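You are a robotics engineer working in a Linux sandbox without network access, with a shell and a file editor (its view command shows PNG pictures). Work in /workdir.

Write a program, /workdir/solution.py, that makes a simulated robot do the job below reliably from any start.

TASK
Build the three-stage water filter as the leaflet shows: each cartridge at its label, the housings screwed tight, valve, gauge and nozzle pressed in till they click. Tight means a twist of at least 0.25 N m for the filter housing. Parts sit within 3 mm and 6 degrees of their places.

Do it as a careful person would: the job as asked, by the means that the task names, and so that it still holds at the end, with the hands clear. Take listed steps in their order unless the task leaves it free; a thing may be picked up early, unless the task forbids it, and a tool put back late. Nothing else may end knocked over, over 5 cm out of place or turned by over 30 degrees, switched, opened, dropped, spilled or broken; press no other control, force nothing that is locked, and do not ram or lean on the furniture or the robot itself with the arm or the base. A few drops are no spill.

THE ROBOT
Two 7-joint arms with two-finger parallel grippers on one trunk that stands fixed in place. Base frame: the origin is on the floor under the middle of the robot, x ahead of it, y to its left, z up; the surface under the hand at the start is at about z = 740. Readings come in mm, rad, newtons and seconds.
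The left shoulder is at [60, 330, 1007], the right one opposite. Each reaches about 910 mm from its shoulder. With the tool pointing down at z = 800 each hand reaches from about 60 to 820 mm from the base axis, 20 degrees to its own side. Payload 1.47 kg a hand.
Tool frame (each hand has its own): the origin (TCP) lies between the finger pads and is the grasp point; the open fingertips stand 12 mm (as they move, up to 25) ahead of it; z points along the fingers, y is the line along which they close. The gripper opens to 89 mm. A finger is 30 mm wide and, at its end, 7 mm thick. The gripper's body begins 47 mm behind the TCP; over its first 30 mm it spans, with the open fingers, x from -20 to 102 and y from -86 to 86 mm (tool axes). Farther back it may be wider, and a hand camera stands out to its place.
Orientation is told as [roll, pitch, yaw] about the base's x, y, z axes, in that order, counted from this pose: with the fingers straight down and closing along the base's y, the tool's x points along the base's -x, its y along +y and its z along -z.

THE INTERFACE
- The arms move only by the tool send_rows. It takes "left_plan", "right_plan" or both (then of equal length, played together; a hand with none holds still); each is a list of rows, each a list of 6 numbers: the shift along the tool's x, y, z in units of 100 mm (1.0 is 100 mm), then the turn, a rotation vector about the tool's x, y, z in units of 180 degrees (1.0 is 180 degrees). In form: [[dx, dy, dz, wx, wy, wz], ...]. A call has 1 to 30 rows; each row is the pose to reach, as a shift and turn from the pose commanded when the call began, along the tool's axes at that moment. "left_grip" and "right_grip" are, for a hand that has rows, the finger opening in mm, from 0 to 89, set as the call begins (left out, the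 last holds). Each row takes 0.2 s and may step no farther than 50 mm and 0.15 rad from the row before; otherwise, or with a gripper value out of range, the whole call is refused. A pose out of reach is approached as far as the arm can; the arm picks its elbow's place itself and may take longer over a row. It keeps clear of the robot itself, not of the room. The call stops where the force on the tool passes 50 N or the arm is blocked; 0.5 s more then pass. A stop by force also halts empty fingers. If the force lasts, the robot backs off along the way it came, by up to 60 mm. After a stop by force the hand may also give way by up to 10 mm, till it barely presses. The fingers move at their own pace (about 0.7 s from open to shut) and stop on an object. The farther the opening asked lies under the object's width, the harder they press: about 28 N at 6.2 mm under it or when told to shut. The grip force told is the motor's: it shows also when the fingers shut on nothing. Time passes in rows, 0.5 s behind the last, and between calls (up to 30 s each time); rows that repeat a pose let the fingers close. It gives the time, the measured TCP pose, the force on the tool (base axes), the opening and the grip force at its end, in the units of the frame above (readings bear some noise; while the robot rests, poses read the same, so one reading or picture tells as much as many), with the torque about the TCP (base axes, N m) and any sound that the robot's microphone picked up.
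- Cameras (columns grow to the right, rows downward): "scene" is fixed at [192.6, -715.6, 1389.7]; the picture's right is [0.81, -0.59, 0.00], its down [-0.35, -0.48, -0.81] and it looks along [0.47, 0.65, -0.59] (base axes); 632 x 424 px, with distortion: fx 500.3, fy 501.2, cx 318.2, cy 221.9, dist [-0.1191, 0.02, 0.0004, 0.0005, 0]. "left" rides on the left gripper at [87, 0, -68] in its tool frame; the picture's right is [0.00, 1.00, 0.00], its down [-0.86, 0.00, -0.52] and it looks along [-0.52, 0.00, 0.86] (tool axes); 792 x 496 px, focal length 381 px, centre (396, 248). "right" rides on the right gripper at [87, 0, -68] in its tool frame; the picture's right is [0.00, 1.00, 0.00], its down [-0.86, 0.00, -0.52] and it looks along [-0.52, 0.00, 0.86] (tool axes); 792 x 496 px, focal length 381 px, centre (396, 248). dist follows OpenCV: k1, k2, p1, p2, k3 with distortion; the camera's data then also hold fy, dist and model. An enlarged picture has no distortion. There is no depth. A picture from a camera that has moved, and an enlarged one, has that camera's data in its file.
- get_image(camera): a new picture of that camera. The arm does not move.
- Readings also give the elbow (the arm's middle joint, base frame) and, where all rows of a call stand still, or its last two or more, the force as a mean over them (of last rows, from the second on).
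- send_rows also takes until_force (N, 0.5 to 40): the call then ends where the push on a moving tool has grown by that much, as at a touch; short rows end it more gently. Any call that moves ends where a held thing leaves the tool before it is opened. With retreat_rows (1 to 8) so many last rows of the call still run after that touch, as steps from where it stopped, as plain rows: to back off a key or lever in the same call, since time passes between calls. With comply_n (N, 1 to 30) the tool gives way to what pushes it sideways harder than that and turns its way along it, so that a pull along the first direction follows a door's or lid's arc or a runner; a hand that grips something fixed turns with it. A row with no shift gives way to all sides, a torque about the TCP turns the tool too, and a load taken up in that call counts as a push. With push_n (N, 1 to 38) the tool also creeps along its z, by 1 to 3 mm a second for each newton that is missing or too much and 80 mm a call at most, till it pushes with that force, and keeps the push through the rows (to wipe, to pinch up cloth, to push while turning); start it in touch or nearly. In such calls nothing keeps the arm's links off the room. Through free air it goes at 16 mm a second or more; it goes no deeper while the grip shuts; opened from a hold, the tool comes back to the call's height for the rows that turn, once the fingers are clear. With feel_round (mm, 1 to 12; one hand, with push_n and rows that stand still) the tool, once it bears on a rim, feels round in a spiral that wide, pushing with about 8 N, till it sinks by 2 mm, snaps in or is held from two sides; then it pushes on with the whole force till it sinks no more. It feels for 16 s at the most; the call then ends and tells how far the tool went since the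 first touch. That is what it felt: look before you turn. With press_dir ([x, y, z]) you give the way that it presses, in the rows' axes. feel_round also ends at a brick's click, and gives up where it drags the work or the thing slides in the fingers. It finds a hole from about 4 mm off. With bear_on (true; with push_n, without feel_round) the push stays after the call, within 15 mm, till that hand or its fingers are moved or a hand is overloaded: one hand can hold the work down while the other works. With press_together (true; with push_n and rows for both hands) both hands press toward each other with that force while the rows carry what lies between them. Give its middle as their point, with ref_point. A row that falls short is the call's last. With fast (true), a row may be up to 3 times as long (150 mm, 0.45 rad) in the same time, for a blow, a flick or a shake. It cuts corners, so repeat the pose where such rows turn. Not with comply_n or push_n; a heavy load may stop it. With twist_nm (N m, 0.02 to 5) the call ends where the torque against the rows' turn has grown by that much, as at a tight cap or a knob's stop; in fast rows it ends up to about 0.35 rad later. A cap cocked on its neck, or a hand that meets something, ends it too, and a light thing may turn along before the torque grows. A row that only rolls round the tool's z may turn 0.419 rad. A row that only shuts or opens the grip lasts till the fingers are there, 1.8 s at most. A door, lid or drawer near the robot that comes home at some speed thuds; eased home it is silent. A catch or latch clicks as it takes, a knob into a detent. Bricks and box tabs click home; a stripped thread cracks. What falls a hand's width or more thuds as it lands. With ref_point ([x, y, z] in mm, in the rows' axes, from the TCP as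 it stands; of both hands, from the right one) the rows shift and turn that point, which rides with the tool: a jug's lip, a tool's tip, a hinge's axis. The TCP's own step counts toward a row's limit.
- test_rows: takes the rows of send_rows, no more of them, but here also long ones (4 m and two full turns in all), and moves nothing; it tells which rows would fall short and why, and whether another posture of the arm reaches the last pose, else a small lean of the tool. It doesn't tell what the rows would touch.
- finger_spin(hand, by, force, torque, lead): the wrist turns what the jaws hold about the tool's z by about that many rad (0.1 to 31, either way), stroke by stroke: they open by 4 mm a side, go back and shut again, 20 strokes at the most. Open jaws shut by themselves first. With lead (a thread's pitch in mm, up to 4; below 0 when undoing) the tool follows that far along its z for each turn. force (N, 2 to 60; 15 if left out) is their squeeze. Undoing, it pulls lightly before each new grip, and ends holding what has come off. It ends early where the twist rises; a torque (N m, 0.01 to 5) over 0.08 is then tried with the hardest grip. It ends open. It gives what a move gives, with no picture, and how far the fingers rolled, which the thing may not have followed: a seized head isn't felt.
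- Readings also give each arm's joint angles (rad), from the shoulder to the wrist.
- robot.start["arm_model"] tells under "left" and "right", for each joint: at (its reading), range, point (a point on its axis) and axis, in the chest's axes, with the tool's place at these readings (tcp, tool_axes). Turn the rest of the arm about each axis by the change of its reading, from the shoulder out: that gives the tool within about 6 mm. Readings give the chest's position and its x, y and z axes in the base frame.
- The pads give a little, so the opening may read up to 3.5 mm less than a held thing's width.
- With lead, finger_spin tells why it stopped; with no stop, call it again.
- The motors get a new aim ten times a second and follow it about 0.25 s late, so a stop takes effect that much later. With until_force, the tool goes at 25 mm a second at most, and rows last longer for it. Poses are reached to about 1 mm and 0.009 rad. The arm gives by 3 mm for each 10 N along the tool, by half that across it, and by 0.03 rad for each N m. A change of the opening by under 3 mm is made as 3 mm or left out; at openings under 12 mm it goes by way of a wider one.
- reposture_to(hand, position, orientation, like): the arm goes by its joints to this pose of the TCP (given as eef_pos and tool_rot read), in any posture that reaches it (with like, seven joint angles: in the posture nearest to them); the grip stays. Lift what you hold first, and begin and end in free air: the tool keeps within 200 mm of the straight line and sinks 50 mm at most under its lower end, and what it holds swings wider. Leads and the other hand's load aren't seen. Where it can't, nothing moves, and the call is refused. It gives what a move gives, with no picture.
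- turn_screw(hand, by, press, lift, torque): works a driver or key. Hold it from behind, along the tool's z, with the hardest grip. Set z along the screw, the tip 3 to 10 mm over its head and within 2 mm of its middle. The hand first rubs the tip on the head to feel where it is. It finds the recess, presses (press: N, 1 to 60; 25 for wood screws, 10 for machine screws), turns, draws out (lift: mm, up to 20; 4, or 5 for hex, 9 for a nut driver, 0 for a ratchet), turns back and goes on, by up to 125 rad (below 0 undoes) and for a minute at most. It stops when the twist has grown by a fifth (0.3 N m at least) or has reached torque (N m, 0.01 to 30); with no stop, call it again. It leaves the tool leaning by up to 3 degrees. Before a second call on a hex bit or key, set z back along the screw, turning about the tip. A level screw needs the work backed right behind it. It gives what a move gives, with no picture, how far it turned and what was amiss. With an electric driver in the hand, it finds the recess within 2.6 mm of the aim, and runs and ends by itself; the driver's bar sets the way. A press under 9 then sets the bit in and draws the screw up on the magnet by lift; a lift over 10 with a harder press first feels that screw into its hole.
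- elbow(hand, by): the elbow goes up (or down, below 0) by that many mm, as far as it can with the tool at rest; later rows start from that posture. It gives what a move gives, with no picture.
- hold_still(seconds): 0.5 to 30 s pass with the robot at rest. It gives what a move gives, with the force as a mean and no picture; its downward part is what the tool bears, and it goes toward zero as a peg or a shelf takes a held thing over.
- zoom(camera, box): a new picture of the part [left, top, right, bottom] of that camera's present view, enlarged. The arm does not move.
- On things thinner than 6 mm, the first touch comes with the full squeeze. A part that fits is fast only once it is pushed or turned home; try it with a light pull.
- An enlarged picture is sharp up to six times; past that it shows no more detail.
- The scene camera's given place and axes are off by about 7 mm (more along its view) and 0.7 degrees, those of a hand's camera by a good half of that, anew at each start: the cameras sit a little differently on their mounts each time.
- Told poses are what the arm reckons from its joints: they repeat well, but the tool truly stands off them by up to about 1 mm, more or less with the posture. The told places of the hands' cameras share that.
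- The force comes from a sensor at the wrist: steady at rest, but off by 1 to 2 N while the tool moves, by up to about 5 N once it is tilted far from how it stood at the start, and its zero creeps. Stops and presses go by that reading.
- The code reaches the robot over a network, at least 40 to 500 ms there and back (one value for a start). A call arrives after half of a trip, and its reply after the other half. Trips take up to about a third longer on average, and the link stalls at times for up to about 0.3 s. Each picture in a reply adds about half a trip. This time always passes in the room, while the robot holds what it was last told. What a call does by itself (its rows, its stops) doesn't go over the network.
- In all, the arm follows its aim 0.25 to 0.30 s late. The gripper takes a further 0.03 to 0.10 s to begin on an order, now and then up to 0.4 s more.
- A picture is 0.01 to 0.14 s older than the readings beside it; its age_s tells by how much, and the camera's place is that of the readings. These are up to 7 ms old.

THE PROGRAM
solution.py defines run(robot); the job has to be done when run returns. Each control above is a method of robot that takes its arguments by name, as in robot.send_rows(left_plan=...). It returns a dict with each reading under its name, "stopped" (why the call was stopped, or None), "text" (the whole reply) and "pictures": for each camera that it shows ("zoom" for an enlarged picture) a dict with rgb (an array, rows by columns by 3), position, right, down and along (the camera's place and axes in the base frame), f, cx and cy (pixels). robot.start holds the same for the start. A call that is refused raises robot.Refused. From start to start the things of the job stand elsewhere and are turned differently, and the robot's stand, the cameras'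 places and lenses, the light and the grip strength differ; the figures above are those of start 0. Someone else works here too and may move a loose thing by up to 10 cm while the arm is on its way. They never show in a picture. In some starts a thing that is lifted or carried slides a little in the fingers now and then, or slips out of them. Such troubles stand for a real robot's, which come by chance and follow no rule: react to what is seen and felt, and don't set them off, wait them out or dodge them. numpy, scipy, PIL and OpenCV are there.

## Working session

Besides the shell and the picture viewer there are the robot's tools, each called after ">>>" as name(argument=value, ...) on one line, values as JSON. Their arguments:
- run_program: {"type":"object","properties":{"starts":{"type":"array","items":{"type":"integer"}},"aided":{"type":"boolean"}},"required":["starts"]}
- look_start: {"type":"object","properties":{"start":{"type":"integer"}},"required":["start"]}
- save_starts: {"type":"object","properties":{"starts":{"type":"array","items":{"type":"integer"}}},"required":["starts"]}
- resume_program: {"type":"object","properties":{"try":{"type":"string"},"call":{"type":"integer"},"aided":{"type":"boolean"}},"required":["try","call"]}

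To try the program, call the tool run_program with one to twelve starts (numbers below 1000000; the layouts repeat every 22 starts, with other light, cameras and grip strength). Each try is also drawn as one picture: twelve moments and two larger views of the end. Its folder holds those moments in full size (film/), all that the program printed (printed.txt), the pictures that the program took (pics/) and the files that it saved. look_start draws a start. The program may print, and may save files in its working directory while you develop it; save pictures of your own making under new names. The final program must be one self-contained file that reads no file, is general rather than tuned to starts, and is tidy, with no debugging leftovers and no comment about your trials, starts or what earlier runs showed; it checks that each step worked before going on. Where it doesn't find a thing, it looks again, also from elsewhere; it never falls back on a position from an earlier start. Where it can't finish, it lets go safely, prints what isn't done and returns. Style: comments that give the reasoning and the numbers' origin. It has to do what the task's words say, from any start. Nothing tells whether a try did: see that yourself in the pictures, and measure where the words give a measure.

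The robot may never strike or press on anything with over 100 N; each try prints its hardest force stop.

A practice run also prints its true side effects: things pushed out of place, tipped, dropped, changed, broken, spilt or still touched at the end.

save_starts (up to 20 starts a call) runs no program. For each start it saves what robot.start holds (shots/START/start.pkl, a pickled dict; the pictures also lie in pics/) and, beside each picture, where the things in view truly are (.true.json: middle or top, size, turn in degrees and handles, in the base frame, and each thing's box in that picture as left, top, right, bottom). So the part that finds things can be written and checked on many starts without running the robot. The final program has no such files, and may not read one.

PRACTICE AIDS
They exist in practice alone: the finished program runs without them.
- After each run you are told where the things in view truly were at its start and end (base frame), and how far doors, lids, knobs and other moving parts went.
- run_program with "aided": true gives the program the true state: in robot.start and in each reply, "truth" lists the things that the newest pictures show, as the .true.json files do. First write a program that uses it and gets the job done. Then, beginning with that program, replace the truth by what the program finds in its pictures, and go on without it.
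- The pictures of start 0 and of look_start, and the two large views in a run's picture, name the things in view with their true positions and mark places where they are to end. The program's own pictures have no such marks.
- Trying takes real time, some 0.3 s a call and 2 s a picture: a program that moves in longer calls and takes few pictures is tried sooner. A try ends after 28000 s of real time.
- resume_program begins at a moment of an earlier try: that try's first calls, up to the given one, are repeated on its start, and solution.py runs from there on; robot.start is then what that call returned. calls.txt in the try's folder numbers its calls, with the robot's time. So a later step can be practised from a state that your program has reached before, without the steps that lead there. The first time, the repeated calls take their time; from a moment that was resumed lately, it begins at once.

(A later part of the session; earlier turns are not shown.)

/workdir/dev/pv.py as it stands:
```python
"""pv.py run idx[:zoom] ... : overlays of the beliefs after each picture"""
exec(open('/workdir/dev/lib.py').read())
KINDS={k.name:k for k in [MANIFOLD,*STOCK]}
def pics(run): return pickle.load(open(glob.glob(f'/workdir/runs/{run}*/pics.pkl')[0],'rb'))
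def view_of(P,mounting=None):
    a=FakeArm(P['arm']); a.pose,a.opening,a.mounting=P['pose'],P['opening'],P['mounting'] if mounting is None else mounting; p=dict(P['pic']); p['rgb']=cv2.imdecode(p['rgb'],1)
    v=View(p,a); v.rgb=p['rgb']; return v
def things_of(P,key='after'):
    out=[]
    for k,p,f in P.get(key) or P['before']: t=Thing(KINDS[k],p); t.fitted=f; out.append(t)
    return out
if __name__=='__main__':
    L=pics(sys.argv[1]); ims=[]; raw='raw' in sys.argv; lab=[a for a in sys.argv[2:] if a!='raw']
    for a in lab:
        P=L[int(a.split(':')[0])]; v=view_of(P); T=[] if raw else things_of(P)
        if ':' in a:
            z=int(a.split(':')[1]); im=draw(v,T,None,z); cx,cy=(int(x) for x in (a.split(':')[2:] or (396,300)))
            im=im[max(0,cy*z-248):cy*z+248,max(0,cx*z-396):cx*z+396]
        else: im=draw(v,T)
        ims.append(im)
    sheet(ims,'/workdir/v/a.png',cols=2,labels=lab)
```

```bash
cd /workdir && sed -n 1,450p src/p7_job.py
```

```text
# ---------------------------------------------------------------------------
# Keeping track of the things, and getting about among them.
# ---------------------------------------------------------------------------

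# What there is to find. Those things come first that hide or hold others.
STANDS = [HOLDER, FITTING_BLOCK, TUBE_BLOCK]
STOCK = [LEAFLET, *STANDS, *[RING] * 3, *CARTRIDGES.values(), *[HOUSING] * 3, VALVE, GAUGE, NOZZLE, *[TUBE] * 3]
IN_REACH = (150, -1050), (1150, 1050)
OVER_LEAFLET = 1020.0  # the leaflet is the tallest thing; its top stands at 1004
SURE, DOUBTFUL = 0.2, 0.12  # things have a merit of 0.25 to 0.7 where they are, and near 0 elsewhere


def viewpoint(eye, yaw, lean):
    """The tool pose that puts its camera at `eye`. At a lean of 31 degrees that looks straight down."""
    attitude = turn(z=rad(yaw)) @ pose(TOOL_DOWN) @ turn(y=rad(lean))
    return shift(*eye) @ attitude @ shift(*-CAMERA[:3, 3])


def backed(stance):
    return stance.tool @ shift(z=-stance.back)


class Bench:
    """The table with what is known to be on it, and the two arms."""

    def __init__(self, robot):
        self.arms = [Arm(robot, "left"), Arm(robot, "right")]
        self.things = []
        self.room = Room(self.arms, self.things, OVER_LEAFLET)
        self.manifold = self.table = None
        self.slid = {kind: np.zeros(3) for kind in STANDS}  # how far the hands have moved these
        self.refuted = []  # things that have turned out not to be where they were taken to be
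        self.asides = itertools.cycle((70, -70, 0))  # each look over the table is from a little elsewhere

    def all_of(self, kind):
        return [thing for thing in self.things if thing.kind is kind]

    def forget(self, thing):
        self.things.remove(thing)
        self.refuted.append(thing)

    def clicks(self):
        return sum(arm.clicks for arm in self.arms)

    # --- getting about ---

    def go(self, arm, tool, joints=None):
        """Takes an arm to a pose: straight if that is near, else up, across and down."""
        (joints,), _ = arm.chain.solve(tool, joints)
        if not self.room.straight(arm, tool, joints):
            self.rise(arm)
            for stop in self.room.route(arm, self.room.clear_above(arm, tool, joints)[1]):
                arm.swing(stop)
        arm.line(tool)

    def rise(self, arm):
        arm.ascend((self.room.clear_above(arm, arm.aim, arm.joints)[0] - arm.aim)[2, 3])

    def park(self, *arms):
        for arm in arms:
            if apart(arm.pose, parking(arm)) > 20:
                self.go(arm, parking(arm))

    def use(self, arm):
        """Only one arm at a time is over the table."""
        self.park(*(other for other in self.arms if other is not arm))

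    def hover(self, stance, height=HOVER):
        arm = stance.arm
        self.use(arm)
        arm.grip(stance.opening)
        self.go(arm, raised(backed(stance), height), stance.joints)

    def withdraw(self, stance):
        """Lets go of what the hand holds, and leaves it by the planned way."""
        arm = stance.arm
        arm.load = None
        arm.grip(stance.opening)
        if stance.back:
            arm.line(arm.aim @ shift(z=-stance.back), 8)
        arm.ascend(HOVER, 10)

    # --- looking ---

    def pictures_from(self, arm, tools):
        """Pictures from those of some poses that an arm can take safely."""
        views = []
        for tool in tools:
            joints, good = arm.chain.solve(tool)
            if good[0] and (self.room.clearance(arm, tool, joints)[:, 0] > (AMPLE - 5, -5)).all():
                self.use(arm)
                try:
                    self.go(arm, tool)
                except Refusal:
                    continue
                if not arm.load and arm.opening < WIDEST - 5:
                    arm.grip(WIDEST)
                views.append(arm.picture())
        return views

    def overview(self, aside=0.0):
        """Eight pictures from 460 mm above the table, which show each place in reach at least twice."""
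        return [view for arm in self.arms for view in self.pictures_from(arm, [
            viewpoint((x - abs(aside), arm.side * y + aside, 1200), 180, 31)
            for x, y in ((480, 560), (780, 520), (780, 170), (480, 170))])]

    def look_round(self, arm, spot, distance, count):
        """Pictures of a spot, from sides that differ as much as the arm allows."""
        tools = [viewpoint(spot, yaw, lean) @ CAMERA @ shift(z=-distance) @ inverse(CAMERA)
                 for lean in (45, 0, 60, 20) for yaw in range(180, 540, 30)]
        joints, good = arm.chain.solve(tools)
        good &= (self.room.clearance(arm, tools, joints).T > (AMPLE - 5, -5)).all(1)
        tools, chosen = [tool for tool, fine in zip(tools, good) if fine], []
        while tools and len(chosen) < count:
            chosen.append(max(tools, key=lambda tool: min((apart(tool @ CAMERA, other @ CAMERA) for other in chosen), default=0)))
        return self.pictures_from(arm, sorted(chosen, key=lambda tool: wrap(yaw_of(tool))))

    def working_arm(self):
        return max(self.arms, key=lambda arm: apart(arm.pose, parking(arm)))

    def nearest_arm(self, spot):
        return min(self.arms, key=lambda arm: np.linalg.norm(arm.chain.shoulder - spot))

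    def survey(self):
        """Finds the manifold, calibrates both cameras on it, and then finds all the rest."""
        for arm in self.arms:
            arm.mounting = np.eye(4)
            arm.ascend(max(0, OVER_LEAFLET + 90 - arm.pose[2, 3]))
        views, self.room.cruise = [], OVER_LEAFLET
        for aside in (0, 70, -70):
            self.things.clear()
            views = views[-8:] + self.overview(aside)
            self.table = Plan(views, [], *IN_REACH).table()
            for kind in (MANIFOLD, LEAFLET):
                worth, thing = Plan(views, self.things, *IN_REACH).search(kind, self.table)
                self.things += [thing] if worth > DOUBTFUL else []
            if len(self.things) == 2:
                break
        else:
            raise Trouble("the manifold and the leaflet are not to be seen")
        self.manifold, leaflet = self.things
        self.manifold.fitted, self.room.cruise = True, CRUISE
        middle = apply(self.manifold.pose, (0, 0, DECK))
        close = [view for arm in self.arms[::-1] for view in self.look_round(arm, middle + (0, 50 * arm.side, 0), 270, 4)]
        calibrate(self.arms, self.manifold, views + close)
        if merit(self.manifold, close, ()) < SURE:
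            raise Trouble("the views of the manifold do not agree")
        self.things.remove(leaflet)  # it is found anew, now that the cameras are known
        self.take_stock(views, *IN_REACH)
        for _ in range(2):
            if self.missing():
                self.take_stock(self.overview(next(self.asides)), *IN_REACH)
        return close

    def missing(self):
        return list((collections.Counter(STOCK) - collections.Counter(thing.kind for thing in self.things)).elements())

    def take_stock(self, views, low, high, fallen=False):
        """Forgets the things that new pictures show to be gone, and looks for all that are missing.
        A poor match is looked at from nearer by."""
        for thing in list(self.things):
            inside = (low < thing.middle[:2]).all() and (thing.middle[:2] < high).all()
            if inside and not thing.fitted and self.gone(thing, views):
                self.forget(thing)
        for kind in self.missing():
            worth, thing = Plan(views, self.things, low, high, self.refuted).search(kind, self.table, fallen)
            if DOUBTFUL / 2 < worth < 1.4 * SURE:
                views = views + self.look_round(self.nearest_arm(thing.middle), thing.middle, 260, 3)
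                worth, thing = Plan(views, self.things, low, high, self.refuted).search(kind, self.table, fallen)
            if worth > SURE:
                self.things.append(thing)

    def gone(self, thing, views, doubt=3.0):
        """Whether pictures show that a thing is not where it was. If it is there, its pose is refined."""
        others = [other for other in self.things if other is not thing]
        some = thing.skin[::len(thing.kind.skin) // 30]
        views = best_views(thing, [view for view in views if view.sees(some, others).mean() > 0.4], others) if views else []
        if not views:
            return False
        guesses = [Thing(thing.kind, thing.pose)]
        if thing.kind is NOZZLE and abs(thing.pose[2, 2]) < 0.3:  # from afar, a shadow may have passed for its thin spout
            guesses.append(Thing(NOZZLE, thing.pose @ turn(z=2 * math.atan2(*thing.pose[2, 1::-1]))))
        for guess in guesses:
            fit(guess, views, others, (doubt, doubt, 0, 0, 0, doubt / max(thing.kind.radius, 40)))
        worth = [merit(guess, views, others) - 0.04 * i for i, guess in enumerate(guesses)]
        if max(worth) < DOUBTFUL:
            return True
        thing.pose = guesses[np.argmax(worth)].pose
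        return False

    def search_near(self, spot):
        """Looks for what is missing: round a spot first, and then all over the table."""
        spot = np.array([*spot[:2], TABLE])
        self.take_stock(self.look_round(self.nearest_arm(spot), spot, 360, 4), spot[:2] - 260, spot[:2] + 260, True)
        if self.missing():
            self.take_stock(self.overview(next(self.asides)), *IN_REACH, True)


# ---------------------------------------------------------------------------
# Handling single things.
# ---------------------------------------------------------------------------

# The way of a fingertip that cocks a ring: its distance from the peg's axis, and its height. It comes
# down beside the ring, slides up the post below it, goes in over the peg, and lets the ring down.
COCKING = [(34, 80), (34, 45), (34, 13), (25, 13.5), (24.6, 15.3), (24.3, 17), (24, 19), (23, 21), (21.5, 22),
           (19.5, 22.7), (19.5, 22.7), (22, 23.5), (25, 25), (28, 26), (31, 28)]
COCKING_OPENING = 66  # the other finger stays clear of the ring


def at_rest(thing):
    """The pose into which a thing settles on the table, with its axis upright or level."""
    axis = thing.pose[:3, 2]
    settled = unit(axis * ((0, 0, 1) if abs(axis[2]) > 0.7 else (1, 1, 0)))
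    where = shift(*thing.middle) @ turn(*np.cross(axis, settled)) @ shift(*-thing.middle) @ thing.pose
    return raised(where, TABLE - apply(where, thing.kind.fine)[:, 2].min())


class Hands(Bench):
    """Picking things up and setting them down."""

    def picks(self, thing, anyhow=False):
        """The ways to take a part so that it can be fitted, or else to take a thing anyhow."""
        if thing.kind is not RING:
            return self.room.picks(itertools.chain(rod_grips(thing) if thing.kind not in STANDS else (),
                                                   loose_grips(thing) if anyhow else ()))
        peg, side, spare = self.peg_under(thing), self.raised_side(thing), 0
        sides = [(0, spin[:3, 0]) for spin in ROUND[::2]] if side is None else [(0, side)]
        if self.needs_cocking(thing):  # best where it overhangs most, and the hand can roll
            sides = [(ramp((peg - thing.middle) @ side, 0.5, 2) + min(self.cocking_ways(thing, side, ring_attitude(side)))[0], side)
                     for _, side in sides]
            spare = RING_RADIUS  # for that the tool goes over the ring's middle
        return self.room.picks(ring_grips(thing, sides, TABLE if peg is None else peg[2]), spare)

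    def holder_of(self, ring):
        return next((holder for holder in self.all_of(HOLDER) if holder.distance(ring.middle) < 8), None)

    def riders(self, stand):
        """The parts that lie on a stand or stick in it."""
        return [thing for thing in self.things if thing is not stand
                and (self.holder_of(thing) is stand if thing.kind is RING else stand.distance(thing.skin).min() < -4)]

    def peg_under(self, ring):
        """The top of the holder's post or the manifold's boss that a ring lies on, if any."""
        pegs = [apply(holder.pose, (x, 0, PEG_TOP)) for holder in self.all_of(HOLDER) for x in POSTS]
        pegs += [apply(self.manifold.pose, (x, 0, BOSS_TOP)) for x in BOSSES]
        return next((peg for peg in pegs if np.linalg.norm(peg - ring.middle) < 22), None)

    def raised_side(self, ring):
        """The side at which a ring stands up, if it does. Round a peg it can lie flat only within 2.1 mm
        of the middle; riding on the peg, it is farther off by 0.8 mm for each degree of its tilt."""
        peg, slope = self.peg_under(ring), -ring.pose[:3, 2] * (1, 1, 0)
        evidence = 30 * slope if peg is None else 45 * slope + (peg - ring.middle) * (1, 1, 0)
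        return unit(evidence) if np.linalg.norm(evidence) > 4 else None

    def needs_cocking(self, thing):
        return thing.kind is RING and self.holder_of(thing) and self.raised_side(thing) is None

    def cocking_ways(self, ring, side, attitude):
        """The tool's ways for cocking a ring, each with its cost. Rolled outward, the pad gets under
        the ring's overhang like a ramp; upright, it lifts by friction alone."""
        foot, room = self.peg_under(ring) - PEG_TOP * UP, self.room.without(self.holder_of(ring))
        points, needs = probe(COCKING_OPENING)
        for roll in (20, 10, 0):
            hand = turn(*rad(roll) * np.cross(UP, side)) @ ring_tool(np.zeros(3), side, attitude, COCKING_OPENING)
            way = [shift(*foot + reach * side + height * UP) @ hand for reach, height in COCKING]
            cramped = room.gaps(np.array([apply(tool, points) for tool in way]), needs, ring)[0].min() < 0
            yield (20 - roll) / 15 + 3 * cramped, way

    def come_to(self, thing, plan):
        """Hovers over a thing, ready to grip it. It or a neighbour may have been moved since they were
        last seen. One picture can mislead in the hand's shadow, so it only calls for a closer look."""
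        for _ in range(3):
            move = plan()
            if not move:
                raise Trouble(f"there is no way to move the {thing.kind.name}")
            self.hover(move.pick)
            view, before = move.pick.arm.picture(), thing.pose
            for other in [other for other in self.things if not other.fitted and other.distance(thing.middle) < 150]:
                if self.gone(other, [view]) and not other.doubted:
                    other.doubted = True
                    raise Trouble(f"the {other.kind.name} seems not to be where it was")
            tool = thing.pose @ inverse(before) @ move.pick.tool
            if apart(tool, move.pick.tool) < 3 and twisted(tool, move.pick.tool) < 0.3:
                return move._replace(pick=move.pick._replace(tool=tool))
        raise Trouble(f"the {thing.kind.name} does not keep still")

    def reach_in(self, stance):
        """Goes from the hover to the grip, stopping at any touch."""
        arm = stance.arm
        arm.line(raised(backed(stance), arm.aim[2, 3] - backed(stance)[2, 3]))
        for tool in (backed(stance), stance.tool) if stance.back else (stance.tool,):
            if arm.touch(tool, 5, 2.5) and apart(arm.pose, tool) > 2.5:
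                raise Trouble("the fingers met something on their way")
        arm.settle(stance.tool)

    @staticmethod
    def close_on(arm, thing, held, least, most):
        """Shuts the fingers, which have to stop between two openings."""
        arm.grip(0)
        if not least < arm.opening < most:
            raise Trouble(f"the fingers did not close on the {thing.kind.name}", None if thing.fitted else thing)
        arm.load, arm.held = thing, held

    def grasp(self, thing, plan):
        """Takes hold of a thing as `plan` says, and returns that move."""
        move = self.come_to(thing, plan)
        arm = move.pick.arm
        if thing.kind is RING:
            for attempt in itertools.count():
                if not self.needs_cocking(thing):
                    break
                if attempt == 3:
                    raise Trouble("the seal ring does not come up")
                self.cock(thing, move.pick, 1.2 * attempt)
                move = self.come_to(thing, plan)
                arm = move.pick.arm
            self.reach_in(move.pick)
            # The ring is 4 mm high, so the fingertips have to be right down; yet they must not drag.
            if arm.touch(raised(arm.aim, -7), 2, 0.6):
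                arm.follow([raised(arm.aim, 0.5)])
            self.close_on(arm, thing, inverse(arm.pose) @ thing.pose, 2.5, 16)
        else:
            # The pads' give hides up to 3.5 mm, and a part may roll to a narrower side.
            self.reach_in(move.pick)
            self.close_on(arm, thing, move.grip.held, 5 if move.grip.swing else max(5, move.grip.width - 10), move.grip.width + 6)
        return move

    def take(self, thing, plan):
        """Picks a thing up, and returns the arm."""
        arm = self.grasp(thing, plan).pick.arm
        if arm.touch(raised(arm.aim, 30), 14, 3):
            raise Trouble(f"the {thing.kind.name} is stuck")
        return arm

    def slides(self, stand):
        """The poses to which a stand can be slid. It has to end within 5 cm of its place; 36 mm leave
        some room for the nudges that it gets when its parts are taken."""
        room = Room(self.arms, [thing for thing in self.things if thing not in self.riders(stand)])
        for spin in ROUND[::2]:
            way = [shift(*share * (36 * spin[:3, 0] - self.slid[stand.kind])) @ stand.pose for share in (0.3, 0.6, 1)]
            if room.free(stand, way):
                yield way[-1]

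    def slide(self, stand, plan):
        """Slides a block or the holder along the table: what is not lifted can't be dropped."""
        move = self.grasp(stand, plan)
        arm, before, riders = move.pick.arm, stand.middle, self.riders(stand)
        arm.touch(raised(move.put.tool, arm.aim[2, 3] + 0.5 - move.put.tool[2, 3]), 10, 3)
        way = (stand.middle - before) * (1, 1, 0)
        self.slid[stand.kind] += way
        for rider in riders:
            rider.pose = shift(*way) @ rider.pose
        self.withdraw(move.put)
        stand.pose = raised(stand.pose, before[2] - stand.middle[2])
        self.gone(stand, [arm.picture()], 5)

    def cock(self, ring, stance, further):
        """A ring lies too close round its peg for a finger to get inside. So one finger pushes its
        wall inward and upward, till that side rides on top of the peg. Where that has failed, it goes
        in `further`; at worst the holder slides that little bit."""
        arm = stance.arm
        side = unit(stance.tool[:3, 1] * (1, 1, 0))
        side *= np.sign(side @ (stance.tool[:3, 3] - ring.middle))
        ways = list(self.cocking_ways(ring, side, pose(stance.tool[:3, :3])))
        way = next((way for _, way in sorted(ways) if arm.chain.solve(way, stance.joints)[1].all()), ways[-1][1])
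        arm.grip(COCKING_OPENING)
        arm.line(way[0])
        self.reach_in(stance._replace(tool=way[2], back=0))
        arm.line(way[3], 3)
        arm.follow([shift(*-further * side) @ tool for tool in way[4:]])
        arm.line(way[0], 12)
        view = arm.picture()
        self.gone(self.holder_of(ring), [view], 4)
        ring.pose = shift(*self.peg_under(ring) - 4 * side - 1.5 * UP) @ turn(*rad(4) * np.cross(side, UP))
        fit(ring, [view], self.things, (4, 4, 1, 0.04, 0.04, 0))

    def measure_load(self, arm, view, felt=False):
        """Finds how a part really sits in the fingers. They keep it in their middle plane, but in
        that plane it may have slid or swung. These look much alike, unless the height of its end has
        just been `felt`. A ring may tip about the line along which it is held.
        Each guess is a slide, a doubt, and a handicap for how unlikely it is."""
        thing, axis = arm.load, arm.load.pose[:3, 2]
        if thing.kind is RING:
            frame = arm.pose @ shift(z=fingertip(arm.opening))
            guesses = [(0, (1.5, 1, 1, 0.08, 0.04, 0), 0), (0, (4, 1.5, 3, 0.3, 0.15, 0), 0.06)]
        else:
            sideways = unit(np.cross(arm.pose[:3, 1], axis))
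            pads = apply(arm.pose, (0, 0, fingertip(arm.opening) - PAD))
            frame = pose(np.column_stack([sideways, np.cross(axis, sideways), axis]),
                         thing.pose[:3, 3] + axis * (axis @ (pads - thing.pose[:3, 3])))
            spin = thing.kind.one_sided
            firm, loose = (0.8, 0.6, 1.2, 0.008, 0.02, 0.2 * spin), (2.5, 0.6, 2.5, 0.008, 0.1, 0.3 * spin)
            guesses = [(slide, firm, 0.03 * bool(slide)) for slide in range(-18, 7, 3)]
            guesses += [(slide, loose, 0.14) for slide in range(-15, 6, 5)]
            if felt:
                guesses = [(0, np.multiply(loose, (1, 1, 0.2, 1, 1, 1)), 0)]
        others = [other for other in self.things if other is not thing]
        usual, tried = len(support(thing, [view], others)), []
        for slide, doubt, handicap in guesses:
            guess = Thing(thing.kind, shift(*slide * axis) @ thing.pose)
            fit(guess, [view], others, doubt, frame)
            # Summed, not averaged: a guess that explains more of the part's length is the better one.
            tried.append(((support(guess, [view], others) - 0.3).sum() - handicap * usual, guess.pose))
        thing.pose = max(tried, key=lambda entry: entry[0])[1]
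        arm.held = inverse(arm.pose) @ thing.pose

    @staticmethod
    def present_grip(arm):
        """The grip by which the load is aimed. A ring counts as lying flat at the height of the
        fingertips, as it falls flat when it is let go."""
        if arm.load.kind is not RING:
            return Grip(0, arm.pose, arm.held, arm.opening + 1)
        tips = apply(arm.pose, [(x, 0, fingertip(arm.opening)) for x in (-PAD, PAD)])[:, 2].min()
        return Grip(0, arm.pose, inverse(arm.pose) @ shift(*arm.load.middle[:2], tips), 6)

    def put(self, arm, goals, rise=HOVER):
        """The stance in which an arm's load gets to one of some poses."""
        stance = self.room.put(arm, arm.load, self.present_grip(arm), goals, rise)
        if not stance:
            raise Trouble(f"the {arm.load.kind.name} is held so that it can't be set down")
        return stance

    def table_poses(self, thing):
        """Groups of poses in which a thing could rest on the free table, with room all round for a
        hand. Its present attitude comes first, and the places that both arms reach best."""
        spots = np.array([(x, y, TABLE + 10.0) for x in range(340, 700, 20) for y in range(-400, 401, 20)
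                          if cv2.pointPolygonTest(self.table, (x, y), True) > 60])
        room = np.min([other.distance(spots) for other in self.things if other is not thing], 0)
        costs, chosen = 3 * ramp(room, 130, 50) + np.hypot(spots[:, 0] - 460, spots[:, 1] / 1.5) / 150, []
        for i in np.argsort(costs):
            if room[i] > 55 and all(np.linalg.norm(spots[i] - spot) > 110 for spot in chosen):
                chosen.append(spots[i])
        rests = [rest for rest, _ in thing.kind.rests if rest[2, 2] > -0.5 and apply(rest, thing.kind.fine)[:, 2].min() < 1]
        if thing.kind is RING:
            rests = [shift(z=3)]
        elif abs(thing.pose[2, 2]) < 0.25:
            rests.insert(0, shift(*-thing.middle[:2], -apply(thing.pose, thing.kind.fine)[:, 2].min()) @ thing.pose)
        for rest, spot in itertools.product(rests, chosen[:3]):
            yield [shift(*spot[:2], TABLE) @ spin @ rest for spin in ROUND[::2]]

    def set_down(self, arm, goals):
        """Sets the load down gently on the table, and sees where it has come to rest."""
        thing, stance = arm.load, self.put(arm, goals)
        self.go(arm, raised(stance.tool, 40), stance.joints)
        arm.touch(raised(arm.aim, TABLE - 8 - thing.skin[:, 2].min()), 3)
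        arm.follow([raised(arm.aim, 0.5)])
        thing.pose = arm.pose @ self.present_grip(arm).held
        self.withdraw(stance)
```

```bash
cd /workdir && sed -n 451,900p src/p7_job.py
```

```text
        thing.pose = at_rest(thing)
        if self.gone(thing, [arm.picture()], 6):
            raise Trouble(f"the {thing.kind.name} has rolled away", thing)

    def from_above(self, thing, tips, width, turning=0.0):
        """The easiest stance of a hand along a standing part's axis, with the fingertips `tips` mm over
        that part's foot, from which the wrist can turn it by some angle. A spout has to lie along the pads."""
        grips = [grip_at(0, thing.pose @ shift(z=tips + PAD) @ spin @ pose(TOOL_DOWN), width, thing.pose)
                 for spin in ROUND[::12 if thing.kind is NOZZLE else 1]]
        stances = [self.room.stance(strain + 0.2 * (apart(arm.pose, parking(arm)) < 20), arm, grips[i].tool, joints, thing, thing.pose, width)
                   for arm in self.arms for strain, i, joints in self.room.reachable(arm, [grip.tool for grip in grips], 45)
                   if arm.chain.can_roll(joints, turning)]
        if not any(stances):
            raise Trouble(f"no hand gets at the {thing.kind.name} from above")
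        return min(filter(None, stances), key=lambda stance: stance.cost)

    def set_fingers_on(self, thing, opening):
        """Sets the fingertips lightly on top of a standing part. Returns the arm and how high the part's foot is."""
        top = thing.kind.top
        stance = self.from_above(thing, top + 6, opening)._replace(opening=opening, back=0)
        arm = stance.arm
        self.hover(stance, 15)
        arm.touch(raised(stance.tool, -20), 3)
        return arm, arm.pose[2, 3] - fingertip(opening) - top


# ---------------------------------------------------------------------------
# The job.
# ---------------------------------------------------------------------------

TIGHT = 0.45     # N m: the 0.25 asked for, and room for the thread's friction and the sensor's error
HARDEST = 47.0   # N: push fits take up to 45, and the robot stops at 50
SEALED = 5.0     # mm over its home: here a fitting has passed its seal, stands firm and meets its catch
# For each fitting: the fingertips' height and its width where it is held from above.
TOP_GRIPS = {VALVE: (55, 12), GAUGE: (32, 38), NOZZLE: (49, 8)}
ATTEMPTS = 12


class Place:
    """Where a part belongs. Over the manifold's foot, its lower end meets what guides it at the
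    height `entry`, is let go at `rest`, and ends at `home`."""

    def __init__(self, kind, frame, entry, rest, home):
        self.kind, self.frame, self.entry, self.rest, self.home = kind, frame, entry, rest, home
        self.thing, self.done = None, False
        self.clicks = 0  # how many had been heard before the part was put in
        self.goals = [(0, raised(frame, rest) @ spin) for spin in ROUND]
        self.rise = max(entry - rest + 28, HOVER)


def upright(where):
    """The attitude nearest to a pose's in which its z axis points up."""
    axis = np.cross(where[:3, 2], UP)
    return turn(*unit(axis) * tilt_of(where)) @ pose(where[:3, :3])


class Job(Hands):
    def __init__(self, robot):
        super().__init__(robot)
        self.places = []
        self.lost = []  # where things were last seen
        self.nooks = itertools.cycle(itertools.product((-150, 150), (110, -110), (0,)))  # round the manifold

    def lay_out(self, views):
        """The places in the leaflet's order. Each cartridge has the colour of its label."""
        def at(x, y=0.0, facing=0.0):
            return self.manifold.pose @ shift(x, y) @ turn(z=rad(facing))

        def share(label, colour):
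            points = apply(self.manifold.pose, label.skin(3))
            return sum(view.sample(view.colours[colour], view.project(points)[0])[view.sees(points, self.things)].sum(dtype=float)
                       for view in views)

        colours = max(itertools.permutations(CARTRIDGES), key=lambda order: np.prod([1 + share(*pair) for pair in zip(LABELS, order)]))
        tube_top = DECK + 88
        self.places = [
            *(Place(RING, at(x), BOSS_TOP, BOSS_TOP + 3, DECK) for x in BOSSES),
            *(Place(TUBE, at(x), BOSS_TOP, DECK, DECK) for x in BOSSES),
            *(Place(CARTRIDGES[colour], at(x), tube_top, BOSS_TOP, BOSS_TOP) for x, colour in zip(BOSSES, colours)),
            *(Place(HOUSING, at(x), tube_top, BOSS_TOP - 3, DECK + RING_HEIGHT) for x in BOSSES),
            *(Place(kind, at(*port, facing), PORT_TOP, PORT_TOP - STEM + SEALED, PORT_TOP - STEM)
              for kind, port, facing in ((VALVE, VALVE_PORT, -90), (GAUGE, GAUGE_PORT, 0), (NOZZLE, NOZZLE_PORT, 0)))]

    # --- getting a part into a hand ---

    def direct(self, thing, place, room=None, limit=DEAREST):
        """The move straight to a place. A ring that leans steeply has to be laid flat first."""
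        if thing.kind is RING and tilt_of(thing.pose) > rad(22):
            return None
        return (room or self.room).move(thing, self.picks(thing), place.goals, place.rise, limit)

    def move_to(self, thing, goals, picks, limit=DEAREST):
        """Takes a thing to one of some poses, if that can be done."""
        def plan():
            return self.room.move(thing, self.picks(thing, True), goals, HOVER, limit)

        if not goals or not self.room.move(thing, picks, goals, HOVER, limit):
            return False
        if thing.kind in STANDS:
            self.slide(thing, plan)
        else:
            self.set_down(self.take(thing, plan), goals)
        return True

    def draw_near(self, ring):
        """Slides the holder toward the robot, if a ring on it lies beyond the reach of an upright hand."""
        holder = self.holder_of(ring)
        outward = (ring.middle - self.nearest_arm(ring.middle).chain.shoulder) * (1, 1, 0)
        if not holder or np.linalg.norm(outward) < UPRIGHT_REACH:
            return False
        gains = [((holder.pose - where)[:3, 3] @ unit(outward), where) for where in self.slides(holder)]
        return self.move_to(holder, [(ramp(gain, 36, 15), where) for gain, where in gains if gain > 15], self.picks(holder, True))

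    def bring_near(self, thing, place, room):
        """Takes a part to a stopover on the table if that makes its way easier. Says whether it has a way then."""
        direct = self.direct(thing, place, room)
        if direct and direct.cost < CHEAP:
            return True
        if thing.kind is RING and self.draw_near(thing):
            return self.bring_near(thing, place, room)
        picks = self.picks(thing, True)
        for poses in itertools.islice(self.table_poses(thing), 9 if self.room.first_pick(thing, picks) else 0):
            alike = abs(poses[0][2, 2]) > 0.5 and not thing.kind.one_sided
            onward = [self.direct(Thing(thing.kind, where), place, room.without(thing), CHEAP) for where in poses[:1 if alike else None]]
            goals = [(move.cost / 2, where) for move, where in zip(itertools.cycle(onward), poses) if move]
            if self.move_to(thing, goals, picks, direct.cost - REGRIP if direct else DEAREST):
                return True
        return bool(direct)

    def make_room(self, thing):
        """Moves a neighbour away from a part that no hand gets at, best one that alone is to blame.
        Another part is set aside, a stand is slid."""
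        picks = self.picks(thing, True)
        near = [other for other in self.things if other is not thing and not other.fitted and other.kind is not LEAFLET
                and other.distance(thing.skin).min() < 70 and not (other.kind is RING and self.holder_of(other))]
        for other in sorted(near, key=lambda other: (not self.room.without(other).first_pick(thing, picks), other.distance(thing.middle))):
            if other.kind in STANDS:
                freed = [(self.room.without(other, Thing(other.kind, where)).first_pick(thing, picks), where) for where in self.slides(other)]
                goals = [(pick.cost, where) for pick, where in freed if pick]
            else:
                goals = [(i, where) for i, poses in enumerate(self.table_poses(other)) for where in poses]
            if self.move_to(other, goals, self.picks(other, True)):
                return True
        return False

    def find_way(self, thing, place, room):
        for _ in range(3):
            if self.bring_near(thing, place, room):
                return
            if not self.make_room(thing):
                break
        raise Trouble(f"no hand gets at the {thing.kind.name}")

    def prepare(self):
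        """The housings will bar the way to fittings that lie behind the manifold, so those are fetched
        beforehand. The gauge goes first, as it topples at a touch; then those that need no room made."""
        built = [Thing(HOUSING, raised(place.frame, place.home)) for place in self.places if place.kind is HOUSING]

        def room():
            return Room(self.arms, built + [thing for thing in self.things if thing.kind in (MANIFOLD, LEAFLET, *STANDS, *TOP_GRIPS)])

        places = sorted((place for place in self.places if place.kind in TOP_GRIPS), key=lambda place: place.kind is not GAUGE)
        for place in [place for place in places if not self.bring_near(self.loose(place)[0], place, room())]:
            self.find_way(self.loose(place)[0], place, room())

    def loose(self, place):
        """The parts that there are for a place. One that lies on the manifold is in the way, so it comes first."""
        things = [thing for thing in self.all_of(place.kind) if not thing.fitted]
        if not things:
            raise Trouble(f"no {place.kind.name} is to be seen")
        return [thing for thing in things if self.manifold.distance(thing.skin).min() < 3 and thing.skin[:, 2].min() > TABLE + 5] or things

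    def fetch(self, place):
        """Takes the handiest part for a place, and returns the arm."""
        loose = self.loose(place)
        thing = min(loose, key=lambda thing: getattr(self.direct(thing, place), "cost", DEAREST)) if len(loose) > 1 else loose[0]
        self.find_way(thing, place, self.room)
        return self.take(thing, lambda: self.direct(thing, place))

    # --- fitting it ---

    def mouth(self, place, view):
        """Where a part's lower end has to enter, as seen in the same picture as the part: so the
        errors of the arm and the camera cancel. A core tube may lean in its bore."""
        manifold = Thing(MANIFOLD, self.manifold.pose)
        fit(manifold, [view], [thing for thing in self.things if thing is not self.manifold], (0.8, 0.8, 0.5, 0, 0, 0))
        foot = manifold.pose @ inverse(self.manifold.pose) @ place.frame
        if place.kind in CARTRIDGES.values():
            tube = min(self.all_of(TUBE), key=lambda tube: apart(tube.pose, foot))
            tube.pose = raised(foot, DECK)
            fit(tube, [view], self.things, (0.3, 0.3, 0.3, 0.015, 0.015, 0), raised(foot, BOSS_TOP - 7))
            return apply(tube.pose, (0, 0, place.entry - DECK)), foot[:3, 3]
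        return apply(foot, (0, 0, place.entry)), foot[:3, 3]

    def aim(self, arm, place, felt):
        """Holds the load upright just over its place. Returns the stance, the mouth and the foot of that
        place, and the tool's pose for the load's lower end at the origin. The load is measured from
        24 mm up: lower down, the mouth's rim would be taken for its own."""
        thing = arm.load
        goals = place.goals
        for gap in (36, 16, 16) if thing.kind is RING else (24, 24, 24):
            stance = self.put(arm, goals, place.rise)
            self.go(arm, raised(stance.tool, place.entry - place.rest + gap), stance.joints)
            view = arm.picture()
            self.measure_load(arm, view, felt)
            if thing.kind is RING and tilt_of(thing.pose) > rad(25):
                raise Trouble("the seal ring hangs askew")
            mouth, foot = self.mouth(place, view)
            held = self.present_grip(arm).held
            now = arm.pose @ held
            goals = [(3 * twisted(spin, np.eye(4)), shift(*foot + place.rest * UP) @ upright(now) @ spin) for spin in ROUND]
            if gap < 36 and tilt_of(now) < rad(3) and np.linalg.norm((now[:3, 3] - mouth)[:2]) < 4:
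                break
        tool = upright(now) @ inverse(held)
        arm.settle(shift(*mouth + 14 * UP) @ tool)  # still clear, if the load has slid since
        return stance, mouth, foot, tool

    def insert(self, arm, place):
        """Aims the load at its place, lowers it by feel, and lets it go."""
        thing, fitting, place.clicks = arm.load, place.kind in TOP_GRIPS, self.clicks()
        for attempt in range(3):
            stance, mouth, foot, tool = self.aim(arm, place, attempt > 0)
            rest = foot + place.rest * UP
            if thing.kind is RING:
                # The inner finger comes to rest on the boss, and from there the ring falls round it.
                arm.touch(shift(*mouth - 3 * UP) @ tool, 2, 0.8)
                break
            # A fitting meets its seal 4 mm down. Other parts may seem up to 12 mm higher than they are, after a slide.
            aimed = mouth[2] - 3.5 if fitting else rest[2]
            self.lower(arm, aimed, [shift(*point) @ tool for point in (mouth - 5 * UP, rest - 4 * UP)])
            entered = thing.pose[2, 3] < min(mouth[2] - 1.5, aimed + 12)
            if entered and fitting:
                # Only a push tells the seal, which yields, from the port's rim. The grip passes on some 22 N.
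                self.push_past_seal(arm, rest, 18 + 4 * attempt)
                entered = thing.pose[2, 3] < mouth[2] - 6
            if entered:
                break
            # What holds it up is a rim, which tells how high its end truly is.
            rims = [mouth[2], foot[2] + BOSS_TOP] if thing.kind is HOUSING else [mouth[2]]
            rim = min(rims, key=lambda height: abs(height - thing.pose[2, 3]))
            arm.held = inverse(arm.pose) @ raised(thing.pose, rim - thing.pose[2, 3])
            arm.ascend(mouth[2] + 24 - rim, 8)
        else:
            raise Trouble(f"the {thing.kind.name} does not go into its place")
        unsure = thing.kind in (TUBE, *CARTRIDGES.values()) and abs(thing.pose[2, 3] - rest[2]) > 2.5
        arm.follow([raised(arm.aim, 0.5)])
        self.withdraw(stance)
        if not fitting:
            self.see_in_place(thing, place, arm.picture(), place.home if thing.kind is RING else place.rest)
        if unsure:
            self.feel_in_place(thing, place)
        place.thing, thing.fitted = thing, True

    @staticmethod
    def lower(arm, height, way):
        """Lowers the load till it rests. Where a rim holds it up, the hand feels round for the hole:
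        gently, or the part would swing in the fingers."""
        for tool in way:
            if arm.touch(tool, 3.5):
                break
        before = math.inf
        while height + 1.8 < arm.load.pose[2, 3] < before - 1.5:
            before = arm.load.pose[2, 3]
            arm.follow([arm.aim] * 2, push_n=5, feel_round=4, press_dir=(-arm.aim[2, :3]).tolist())
            if arm.load.pose[2, 3] > height:
                arm.follow([raised(arm.aim, 1)])
                arm.touch(raised(arm.aim, height - 4 - arm.load.pose[2, 3]), 3.5)

    def push_past_seal(self, arm, foot, force):
        """Sets a fitting upright in the mouth of its port, and pushes it in so far that it stands alone."""
        held = arm.held
        self.measure_load(arm, arm.picture())
        if np.linalg.norm((arm.load.pose[:3, 3] - foot)[:2]) > 2:  # its end is in the port, so that match is wrong
            arm.held = held
        now = arm.pose @ arm.held
        if tilt_of(now) > rad(2):
            arm.line(shift(*foot[:2], now[2, 3] + 0.5) @ upright(now) @ inverse(arm.held), 1)
        arm.press(force, now[2, 3] - foot[2] - 1.2)

    def see_in_place(self, thing, place, view, height):
        """Makes sure that a round part stands at its place."""
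        others = [other for other in self.things if other is not thing]
        seat = raised(place.frame, height)
        seated = Thing(thing.kind, seat)
        fit(seated, [view], others, (0.8, 0.8, 1, 0.02, 0.02, 0), seat)
        worth = merit(seated, [view], others)
        if thing.kind is RING:
            cocked = [Thing(RING, seat @ way @ shift(3, 0, 7.5) @ turn(y=rad(16))) for way in ROUND[::3]]
            for guess in cocked:
                fit(guess, [view], others, (3, 3, 1, 0.06, 0.06, 0))
            guess = max(cocked, key=lambda guess: merit(guess, [view], others))
            if merit(guess, [view], others) > worth + 0.03 and tilt_of(guess.pose) > rad(8):
                thing.pose = guess.pose
                raise Trouble("the seal ring lies cocked on its boss")
        if worth < DOUBTFUL:
            raise Trouble(f"the {thing.kind.name} is not at its place", thing)
        thing.pose = seat

    def feel_in_place(self, thing, place):
        """Makes sure by touch that a part is down. A core tube is the highest thing at its boss, so
        for a cartridge the fingers come down on either side of it."""
        arm, foot = self.set_fingers_on(thing, 22 * (thing.kind in CARTRIDGES.values()))
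        arm.ascend(HOVER)
        thing.pose = raised(place.frame, foot - TABLE)
        if abs(foot - TABLE - place.home) > 2.5:
            fit(thing, [arm.picture()], self.things, (3, 3, 0, 0, 0, 0))
            raise Trouble(f"the {thing.kind.name} is not down in its place", None if foot > TABLE + place.home else thing)

    def tighten(self, place):
        """Screws a housing down on its ring, and feels that it is down. The thread's pitch is 3 mm."""
        thing = place.thing
        stance = self.from_above(thing, 76, 54)
        arm = stance.arm
        self.hover(stance, 40)
        self.reach_in(stance)
        tight = any("torque" in arm.call("finger_spin", None, hand=arm.name, by=22, force=20, torque=TIGHT, lead=3)
                    for _ in range(2))
        self.withdraw(stance)
        self.feel_in_place(thing, place)
        if not tight:
            raise Trouble("the housing does not come tight")

    def inspect(self, place):
        """Finds how deep a fitting stands in its port, how it leans and which way it faces."""
        thing = place.thing
        others = [other for other in self.things if other is not thing]
        views = self.look_round(self.working_arm(), apply(place.frame, (0, 0, 75)), 230, 3)
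        seat = raised(place.frame, place.rest)
        guesses = [Thing(thing.kind, raised(seat, height) @ spin) for height in (-4, 3)
                   for spin in (ROUND[::2] if thing.kind.one_sided else ROUND[:1])]
        # Few of its edges tell its turn, so one round is spent on that alone.
        for doubt, keep in (((0.4, 0.4, 2.5, 0.03, 0.03, 0.15), 4), ((0.3, 0.3, 1, 0.02, 0.02, 0.07), 3),
                            ((0, 0, 0, 0, 0, 0.15), 3), ((0.2, 0.2, 0.5, 0.01, 0.01, 0.03), 1)):
            for guess in guesses:
                fit(guess, views, others, doubt, seat, rough=keep > 3)
            guesses = sorted(guesses, key=lambda guess: -merit(guess, views, others))[:keep]
        if merit(guesses[0], views, others) < DOUBTFUL:
            raise Trouble(f"the {thing.kind.name} is not in its port", thing)
        thing.pose = guesses[0].pose
        if thing.kind is GAUGE:
            thing.pose = thing.pose @ turn(z=dial_turn(thing, views))

    def seat(self, place):
        """Turns a fitting the way the leaflet shows, and presses it home. That takes more than the
        grip can pass on, so the fingertips bear on the shoulder of valve or nozzle, or on the gauge's rim."""
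        thing = place.thing
        for attempt in range(6):
            self.inspect(place)
            error = wrap(yaw_of(place.frame) - yaw_of(thing.pose))
            height = thing.pose[2, 3] - TABLE
            # The gauge meets its catch only 1 mm over its home, so the height alone proves nothing.
            # Without a click, a part is home only if the hardest push has thrice failed to move it.
            home = height < place.home + SEALED / 2 and (self.clicks() > place.clicks or attempt > 2)
            if home and abs(error) < rad(2.5 + attempt / 2):
                return
            error = np.clip(error, -2.4, 2.4)  # the wrist's range always has room for this much
            tips, width = TOP_GRIPS[thing.kind]
            stance = self.from_above(thing, tips, width, error)
            arm = stance.arm
            self.hover(stance, 45)
            self.reach_in(stance)
            self.close_on(arm, thing, inverse(stance.tool) @ thing.pose, width - 4, width + 4)
            arm.settle(shift(*place.frame[:2, 3], TABLE + height) @ turn(z=yaw_of(thing.pose) + error) @ inverse(arm.held))
            if not home and thing.kind is not GAUGE:
                arm.press(HARDEST, 20)
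            self.withdraw(stance)
            if not home and thing.kind is GAUGE:
                arm, _ = self.set_fingers_on(thing, 26)
                arm.press(HARDEST - 3, 20)
                arm.ascend(20)
        raise Trouble(f"the {thing.kind.name} does not go home")

    def fill(self, place):
        if not place.thing:
            arm = next((arm for arm in self.arms if arm.load), None) or self.fetch(place)
            self.insert(arm, place)
        if place.kind is HOUSING:
            self.tighten(place)
        elif place.kind in TOP_GRIPS:
            self.seat(place)
        place.done = True

    # --- when something goes wrong ---

    def free_hand(self, arm):
        """Leaves an arm empty and above the things."""
        if arm.load and not arm.load.fitted:
            self.rise(arm)
            # If the fingers are in the way, it has to drop the last bit.
            self.set_down(arm, [(i + drop, raised(where, drop)) for i, poses in enumerate(self.table_poses(arm.load))
                                for where in poses for drop in (0, 12, 24, 48)])
        arm.load = None
        if apart(arm.pose, parking(arm)) > 20:
            arm.grip(arm.opening + 14)
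            self.rise(arm)

    def recover(self):
        """Frees the hands, and looks where the trouble was. What has not turned up there may lie hidden by the manifold."""
        spot = self.working_arm().pose[:3, 3]
        if self.missing():
            spot = self.lost.pop() if self.lost else apply(self.manifold.pose, next(self.nooks))
        for arm in self.arms:
            self.free_hand(arm)
        self.search_near(spot)

    def persist(self, step, *arguments):
        """Does a step. After trouble it recovers and tries anew."""
        for attempt in range(ATTEMPTS):
            try:
                if attempt and self.places:
                    self.recover()
                return step(*arguments)
            except Trouble as trouble:
                print(f"Trying again, as {trouble}.")
                if trouble.lost:
                    self.forget(trouble.lost)
                    self.lost.append(trouble.lost.middle)
                    for place in self.places:
                        if place.thing is trouble.lost:
                            place.thing, place.done = None, False
        raise Trouble(f"{ATTEMPTS} attempts have failed")

    def build(self):
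        self.lay_out(self.persist(self.survey))
        for place in self.places:
            if place is self.places[3]:
                self.persist(self.prepare)
            self.persist(self.fill, place)

    def leave(self):
        """Sets down whatever is still held, and takes the hands away."""
        for arm in self.arms:
            try:
                self.free_hand(arm)
                self.park(arm)
            except Trouble as trouble:
                print(f"The {arm.name} arm stays where it is, as {trouble}.")


def run(robot):
    job = Job(robot)
    try:
        job.build()
    except Trouble as trouble:
        undone = [place.kind.name for place in job.places if not place.done] or ["all parts"]
        print(f"Giving up, as {trouble}. Not fitted: {', '.join(undone)}.")
    job.leave()
```

```bash
cd /workdir && cat dev/t58.py; echo ------; cat dev/t59.py; ls runs | tail -30
```

```text
exec(open('/workdir/dev/pv.py').read().split("\nif __name__")[0])
def dw(a): return (a+180)%360-180
def tops():
  for f in sorted(glob.glob('/workdir/runs/05[4-9]*/log.txt')):
    run=f.split('/')[-2]; L=pics(run); k=None
    for l in open(f):
        m=re.search(r'> top (\w+ \w+)',l)
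        if m: k=m.group(1)
        m=re.search(r'picture (\d+) ',l)
        if m and k and L[int(m.group(1))]['pic']['f']>400:
            i=int(m.group(1)); tr=[t for t in (L[i]['truth'] or [])+(L[i-1]['truth'] or []) if t['name']==k]
            yield run,k,L[i-1],L[i],(tr[0]['yaw']-(90 if 'valve' in k else 0) if tr else np.nan); k=None
def peak(A,s):
    w=np.maximum(s-(s.max()+np.median(s))/2,0); return np.angle(w@np.exp(1j*A))
def est(t,v):
    c=Thing(t.kind,t.pose); fit(c,[v],(),(1,1,0,0,0,0)); A=np.radians(np.arange(-20,21.))
    e=peak(A,np.array([support(Thing(t.kind,c.pose@turn(z=a)),[v],()).sum() for a in A]))
    r=np.nan
    if t.kind is GAUGE: r=dial_turn(c,[v])
    if t.kind is VALVE:
        A=np.radians(np.arange(360)); pts=np.array([(r,0,46) for r in (13.5,14.5,15.5)])@axis_turns(UP,A).transpose(0,2,1)
        r=peak(A,v.sample(v.colours['red'],v.project(apply(c.pose,pts))[0]).mean(1))
    return np.degrees([e,r])
if __name__=='__main__':
  for run,k,P,Z,tr in tops():
    t=[x for x in things_of(P) if x.kind.name==k][0]; y=math.degrees(yaw_of(t.pose)); ref=tr if tr==tr else y
    print(run,k[-6:],'true' if tr==tr else 'none',f'old {dw(y-ref):.1f}','plain',dw(y-ref+est(t,view_of(P))),'zoom',dw(y-ref+est(t,view_of(Z))))
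------
exec(open('/workdir/dev/t58.py').read().split("\nif __name__")[0])
def stripes(t,v):
    pts=apply(t.pose,[(x,y,78) for x in np.arange(8,21,0.5) for y in np.arange(-5.5,5.6,0.25)])
    px=v.project(pts)[0]; gx,gy=(v.sample(im,px)[:,0] for im in v.slopes)
    ex,ey=(v.project(pts+d)[0]-px for d in t.pose[:3,:2].T)
    g=(gx*ex[:,:1]+gy*ex[:,1:])+1j*(gx*ey[:,:1]+gy*ey[:,1:])
    z=-g**2; a=np.angle(z.sum())/2
    for _ in range(3): a=np.angle((z*(np.abs(wrap(np.angle(z)-2*a))<0.6)).sum())/2
    return a
for run,k,P,Z,tr in tops():
    t=[x for x in things_of(P) if x.kind.name==k][0]; y=math.degrees(yaw_of(t.pose)); ref=tr if tr==tr else y; v=view_of(P); out=[]
    for start in (0,-10,10):
        c=Thing(t.kind,t.pose@turn(z=rad(start)))
        if t.kind is NOZZLE:
            s=Thing(NOZZLE,c.pose)
            for _ in range(2): s.pose=s.pose@turn(z=stripes(s,v))
            fit(c,[v],(),(0.8,0.8,0,0,0,0.12),c.pose); out+=[dw(math.degrees(yaw_of(x.pose))-ref) for x in (c,s)]
        elif t.kind is VALVE:
          for _ in range(2):
            fit(c,[v],(),(1,1,0,0,0,0)); A=np.radians(np.arange(360)); pts=np.array([(r,0,46) for r in (13.5,14.5,15.5)])@axis_turns(UP,A).transpose(0,2,1)
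            c.pose=c.pose@turn(z=peak(A,v.sample(v.colours['pink'],v.project(apply(c.pose,pts))[0]).mean(1))); out.append(dw(math.degrees(yaw_of(c.pose))-ref))
    if out: print(run,k[-6:],'true' if tr==tr else 'none',f'old {dw(y-ref):.1f}',np.array(out))
042_start1
042_start2
043_start1
043_start66
044_start1
044_start66
045_start1
045_start5
045_start8
046_start2
046_start8
047_start5
047_start8
048_start126
049_start123
050_start116
050_start130
051_start120
051_start129
051_start131
052_start110
052_start113
052_start114
052_start117
053_start113
053_start119
053_start121
054_start122
054_start124
054_start125
```

```bash
cd /workdir && cat runs/054*124*/printed.txt | cut -c1-260 | head -60
```

```text
[173] Trying again, as the pressure gauge left the fingers.
[206] Trying again, as the pressure gauge has rolled away.
[331] Trying again, as the sediment cartridge seems not to be where it was.
[427] Trying again, as the filter housing left the fingers.
[530] Trying again, as the filter housing does not go into its place.
[580] Trying again, as the right arm falls short of its goal.
[632] Trying again, as the right arm falls short of its goal.
[672] Trying again, as the right arm falls short of its goal.
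[818] Trying again, as no filter housing is to be seen.
[1239] END calls 1239 t 2821 cpu 369 pics 233
```

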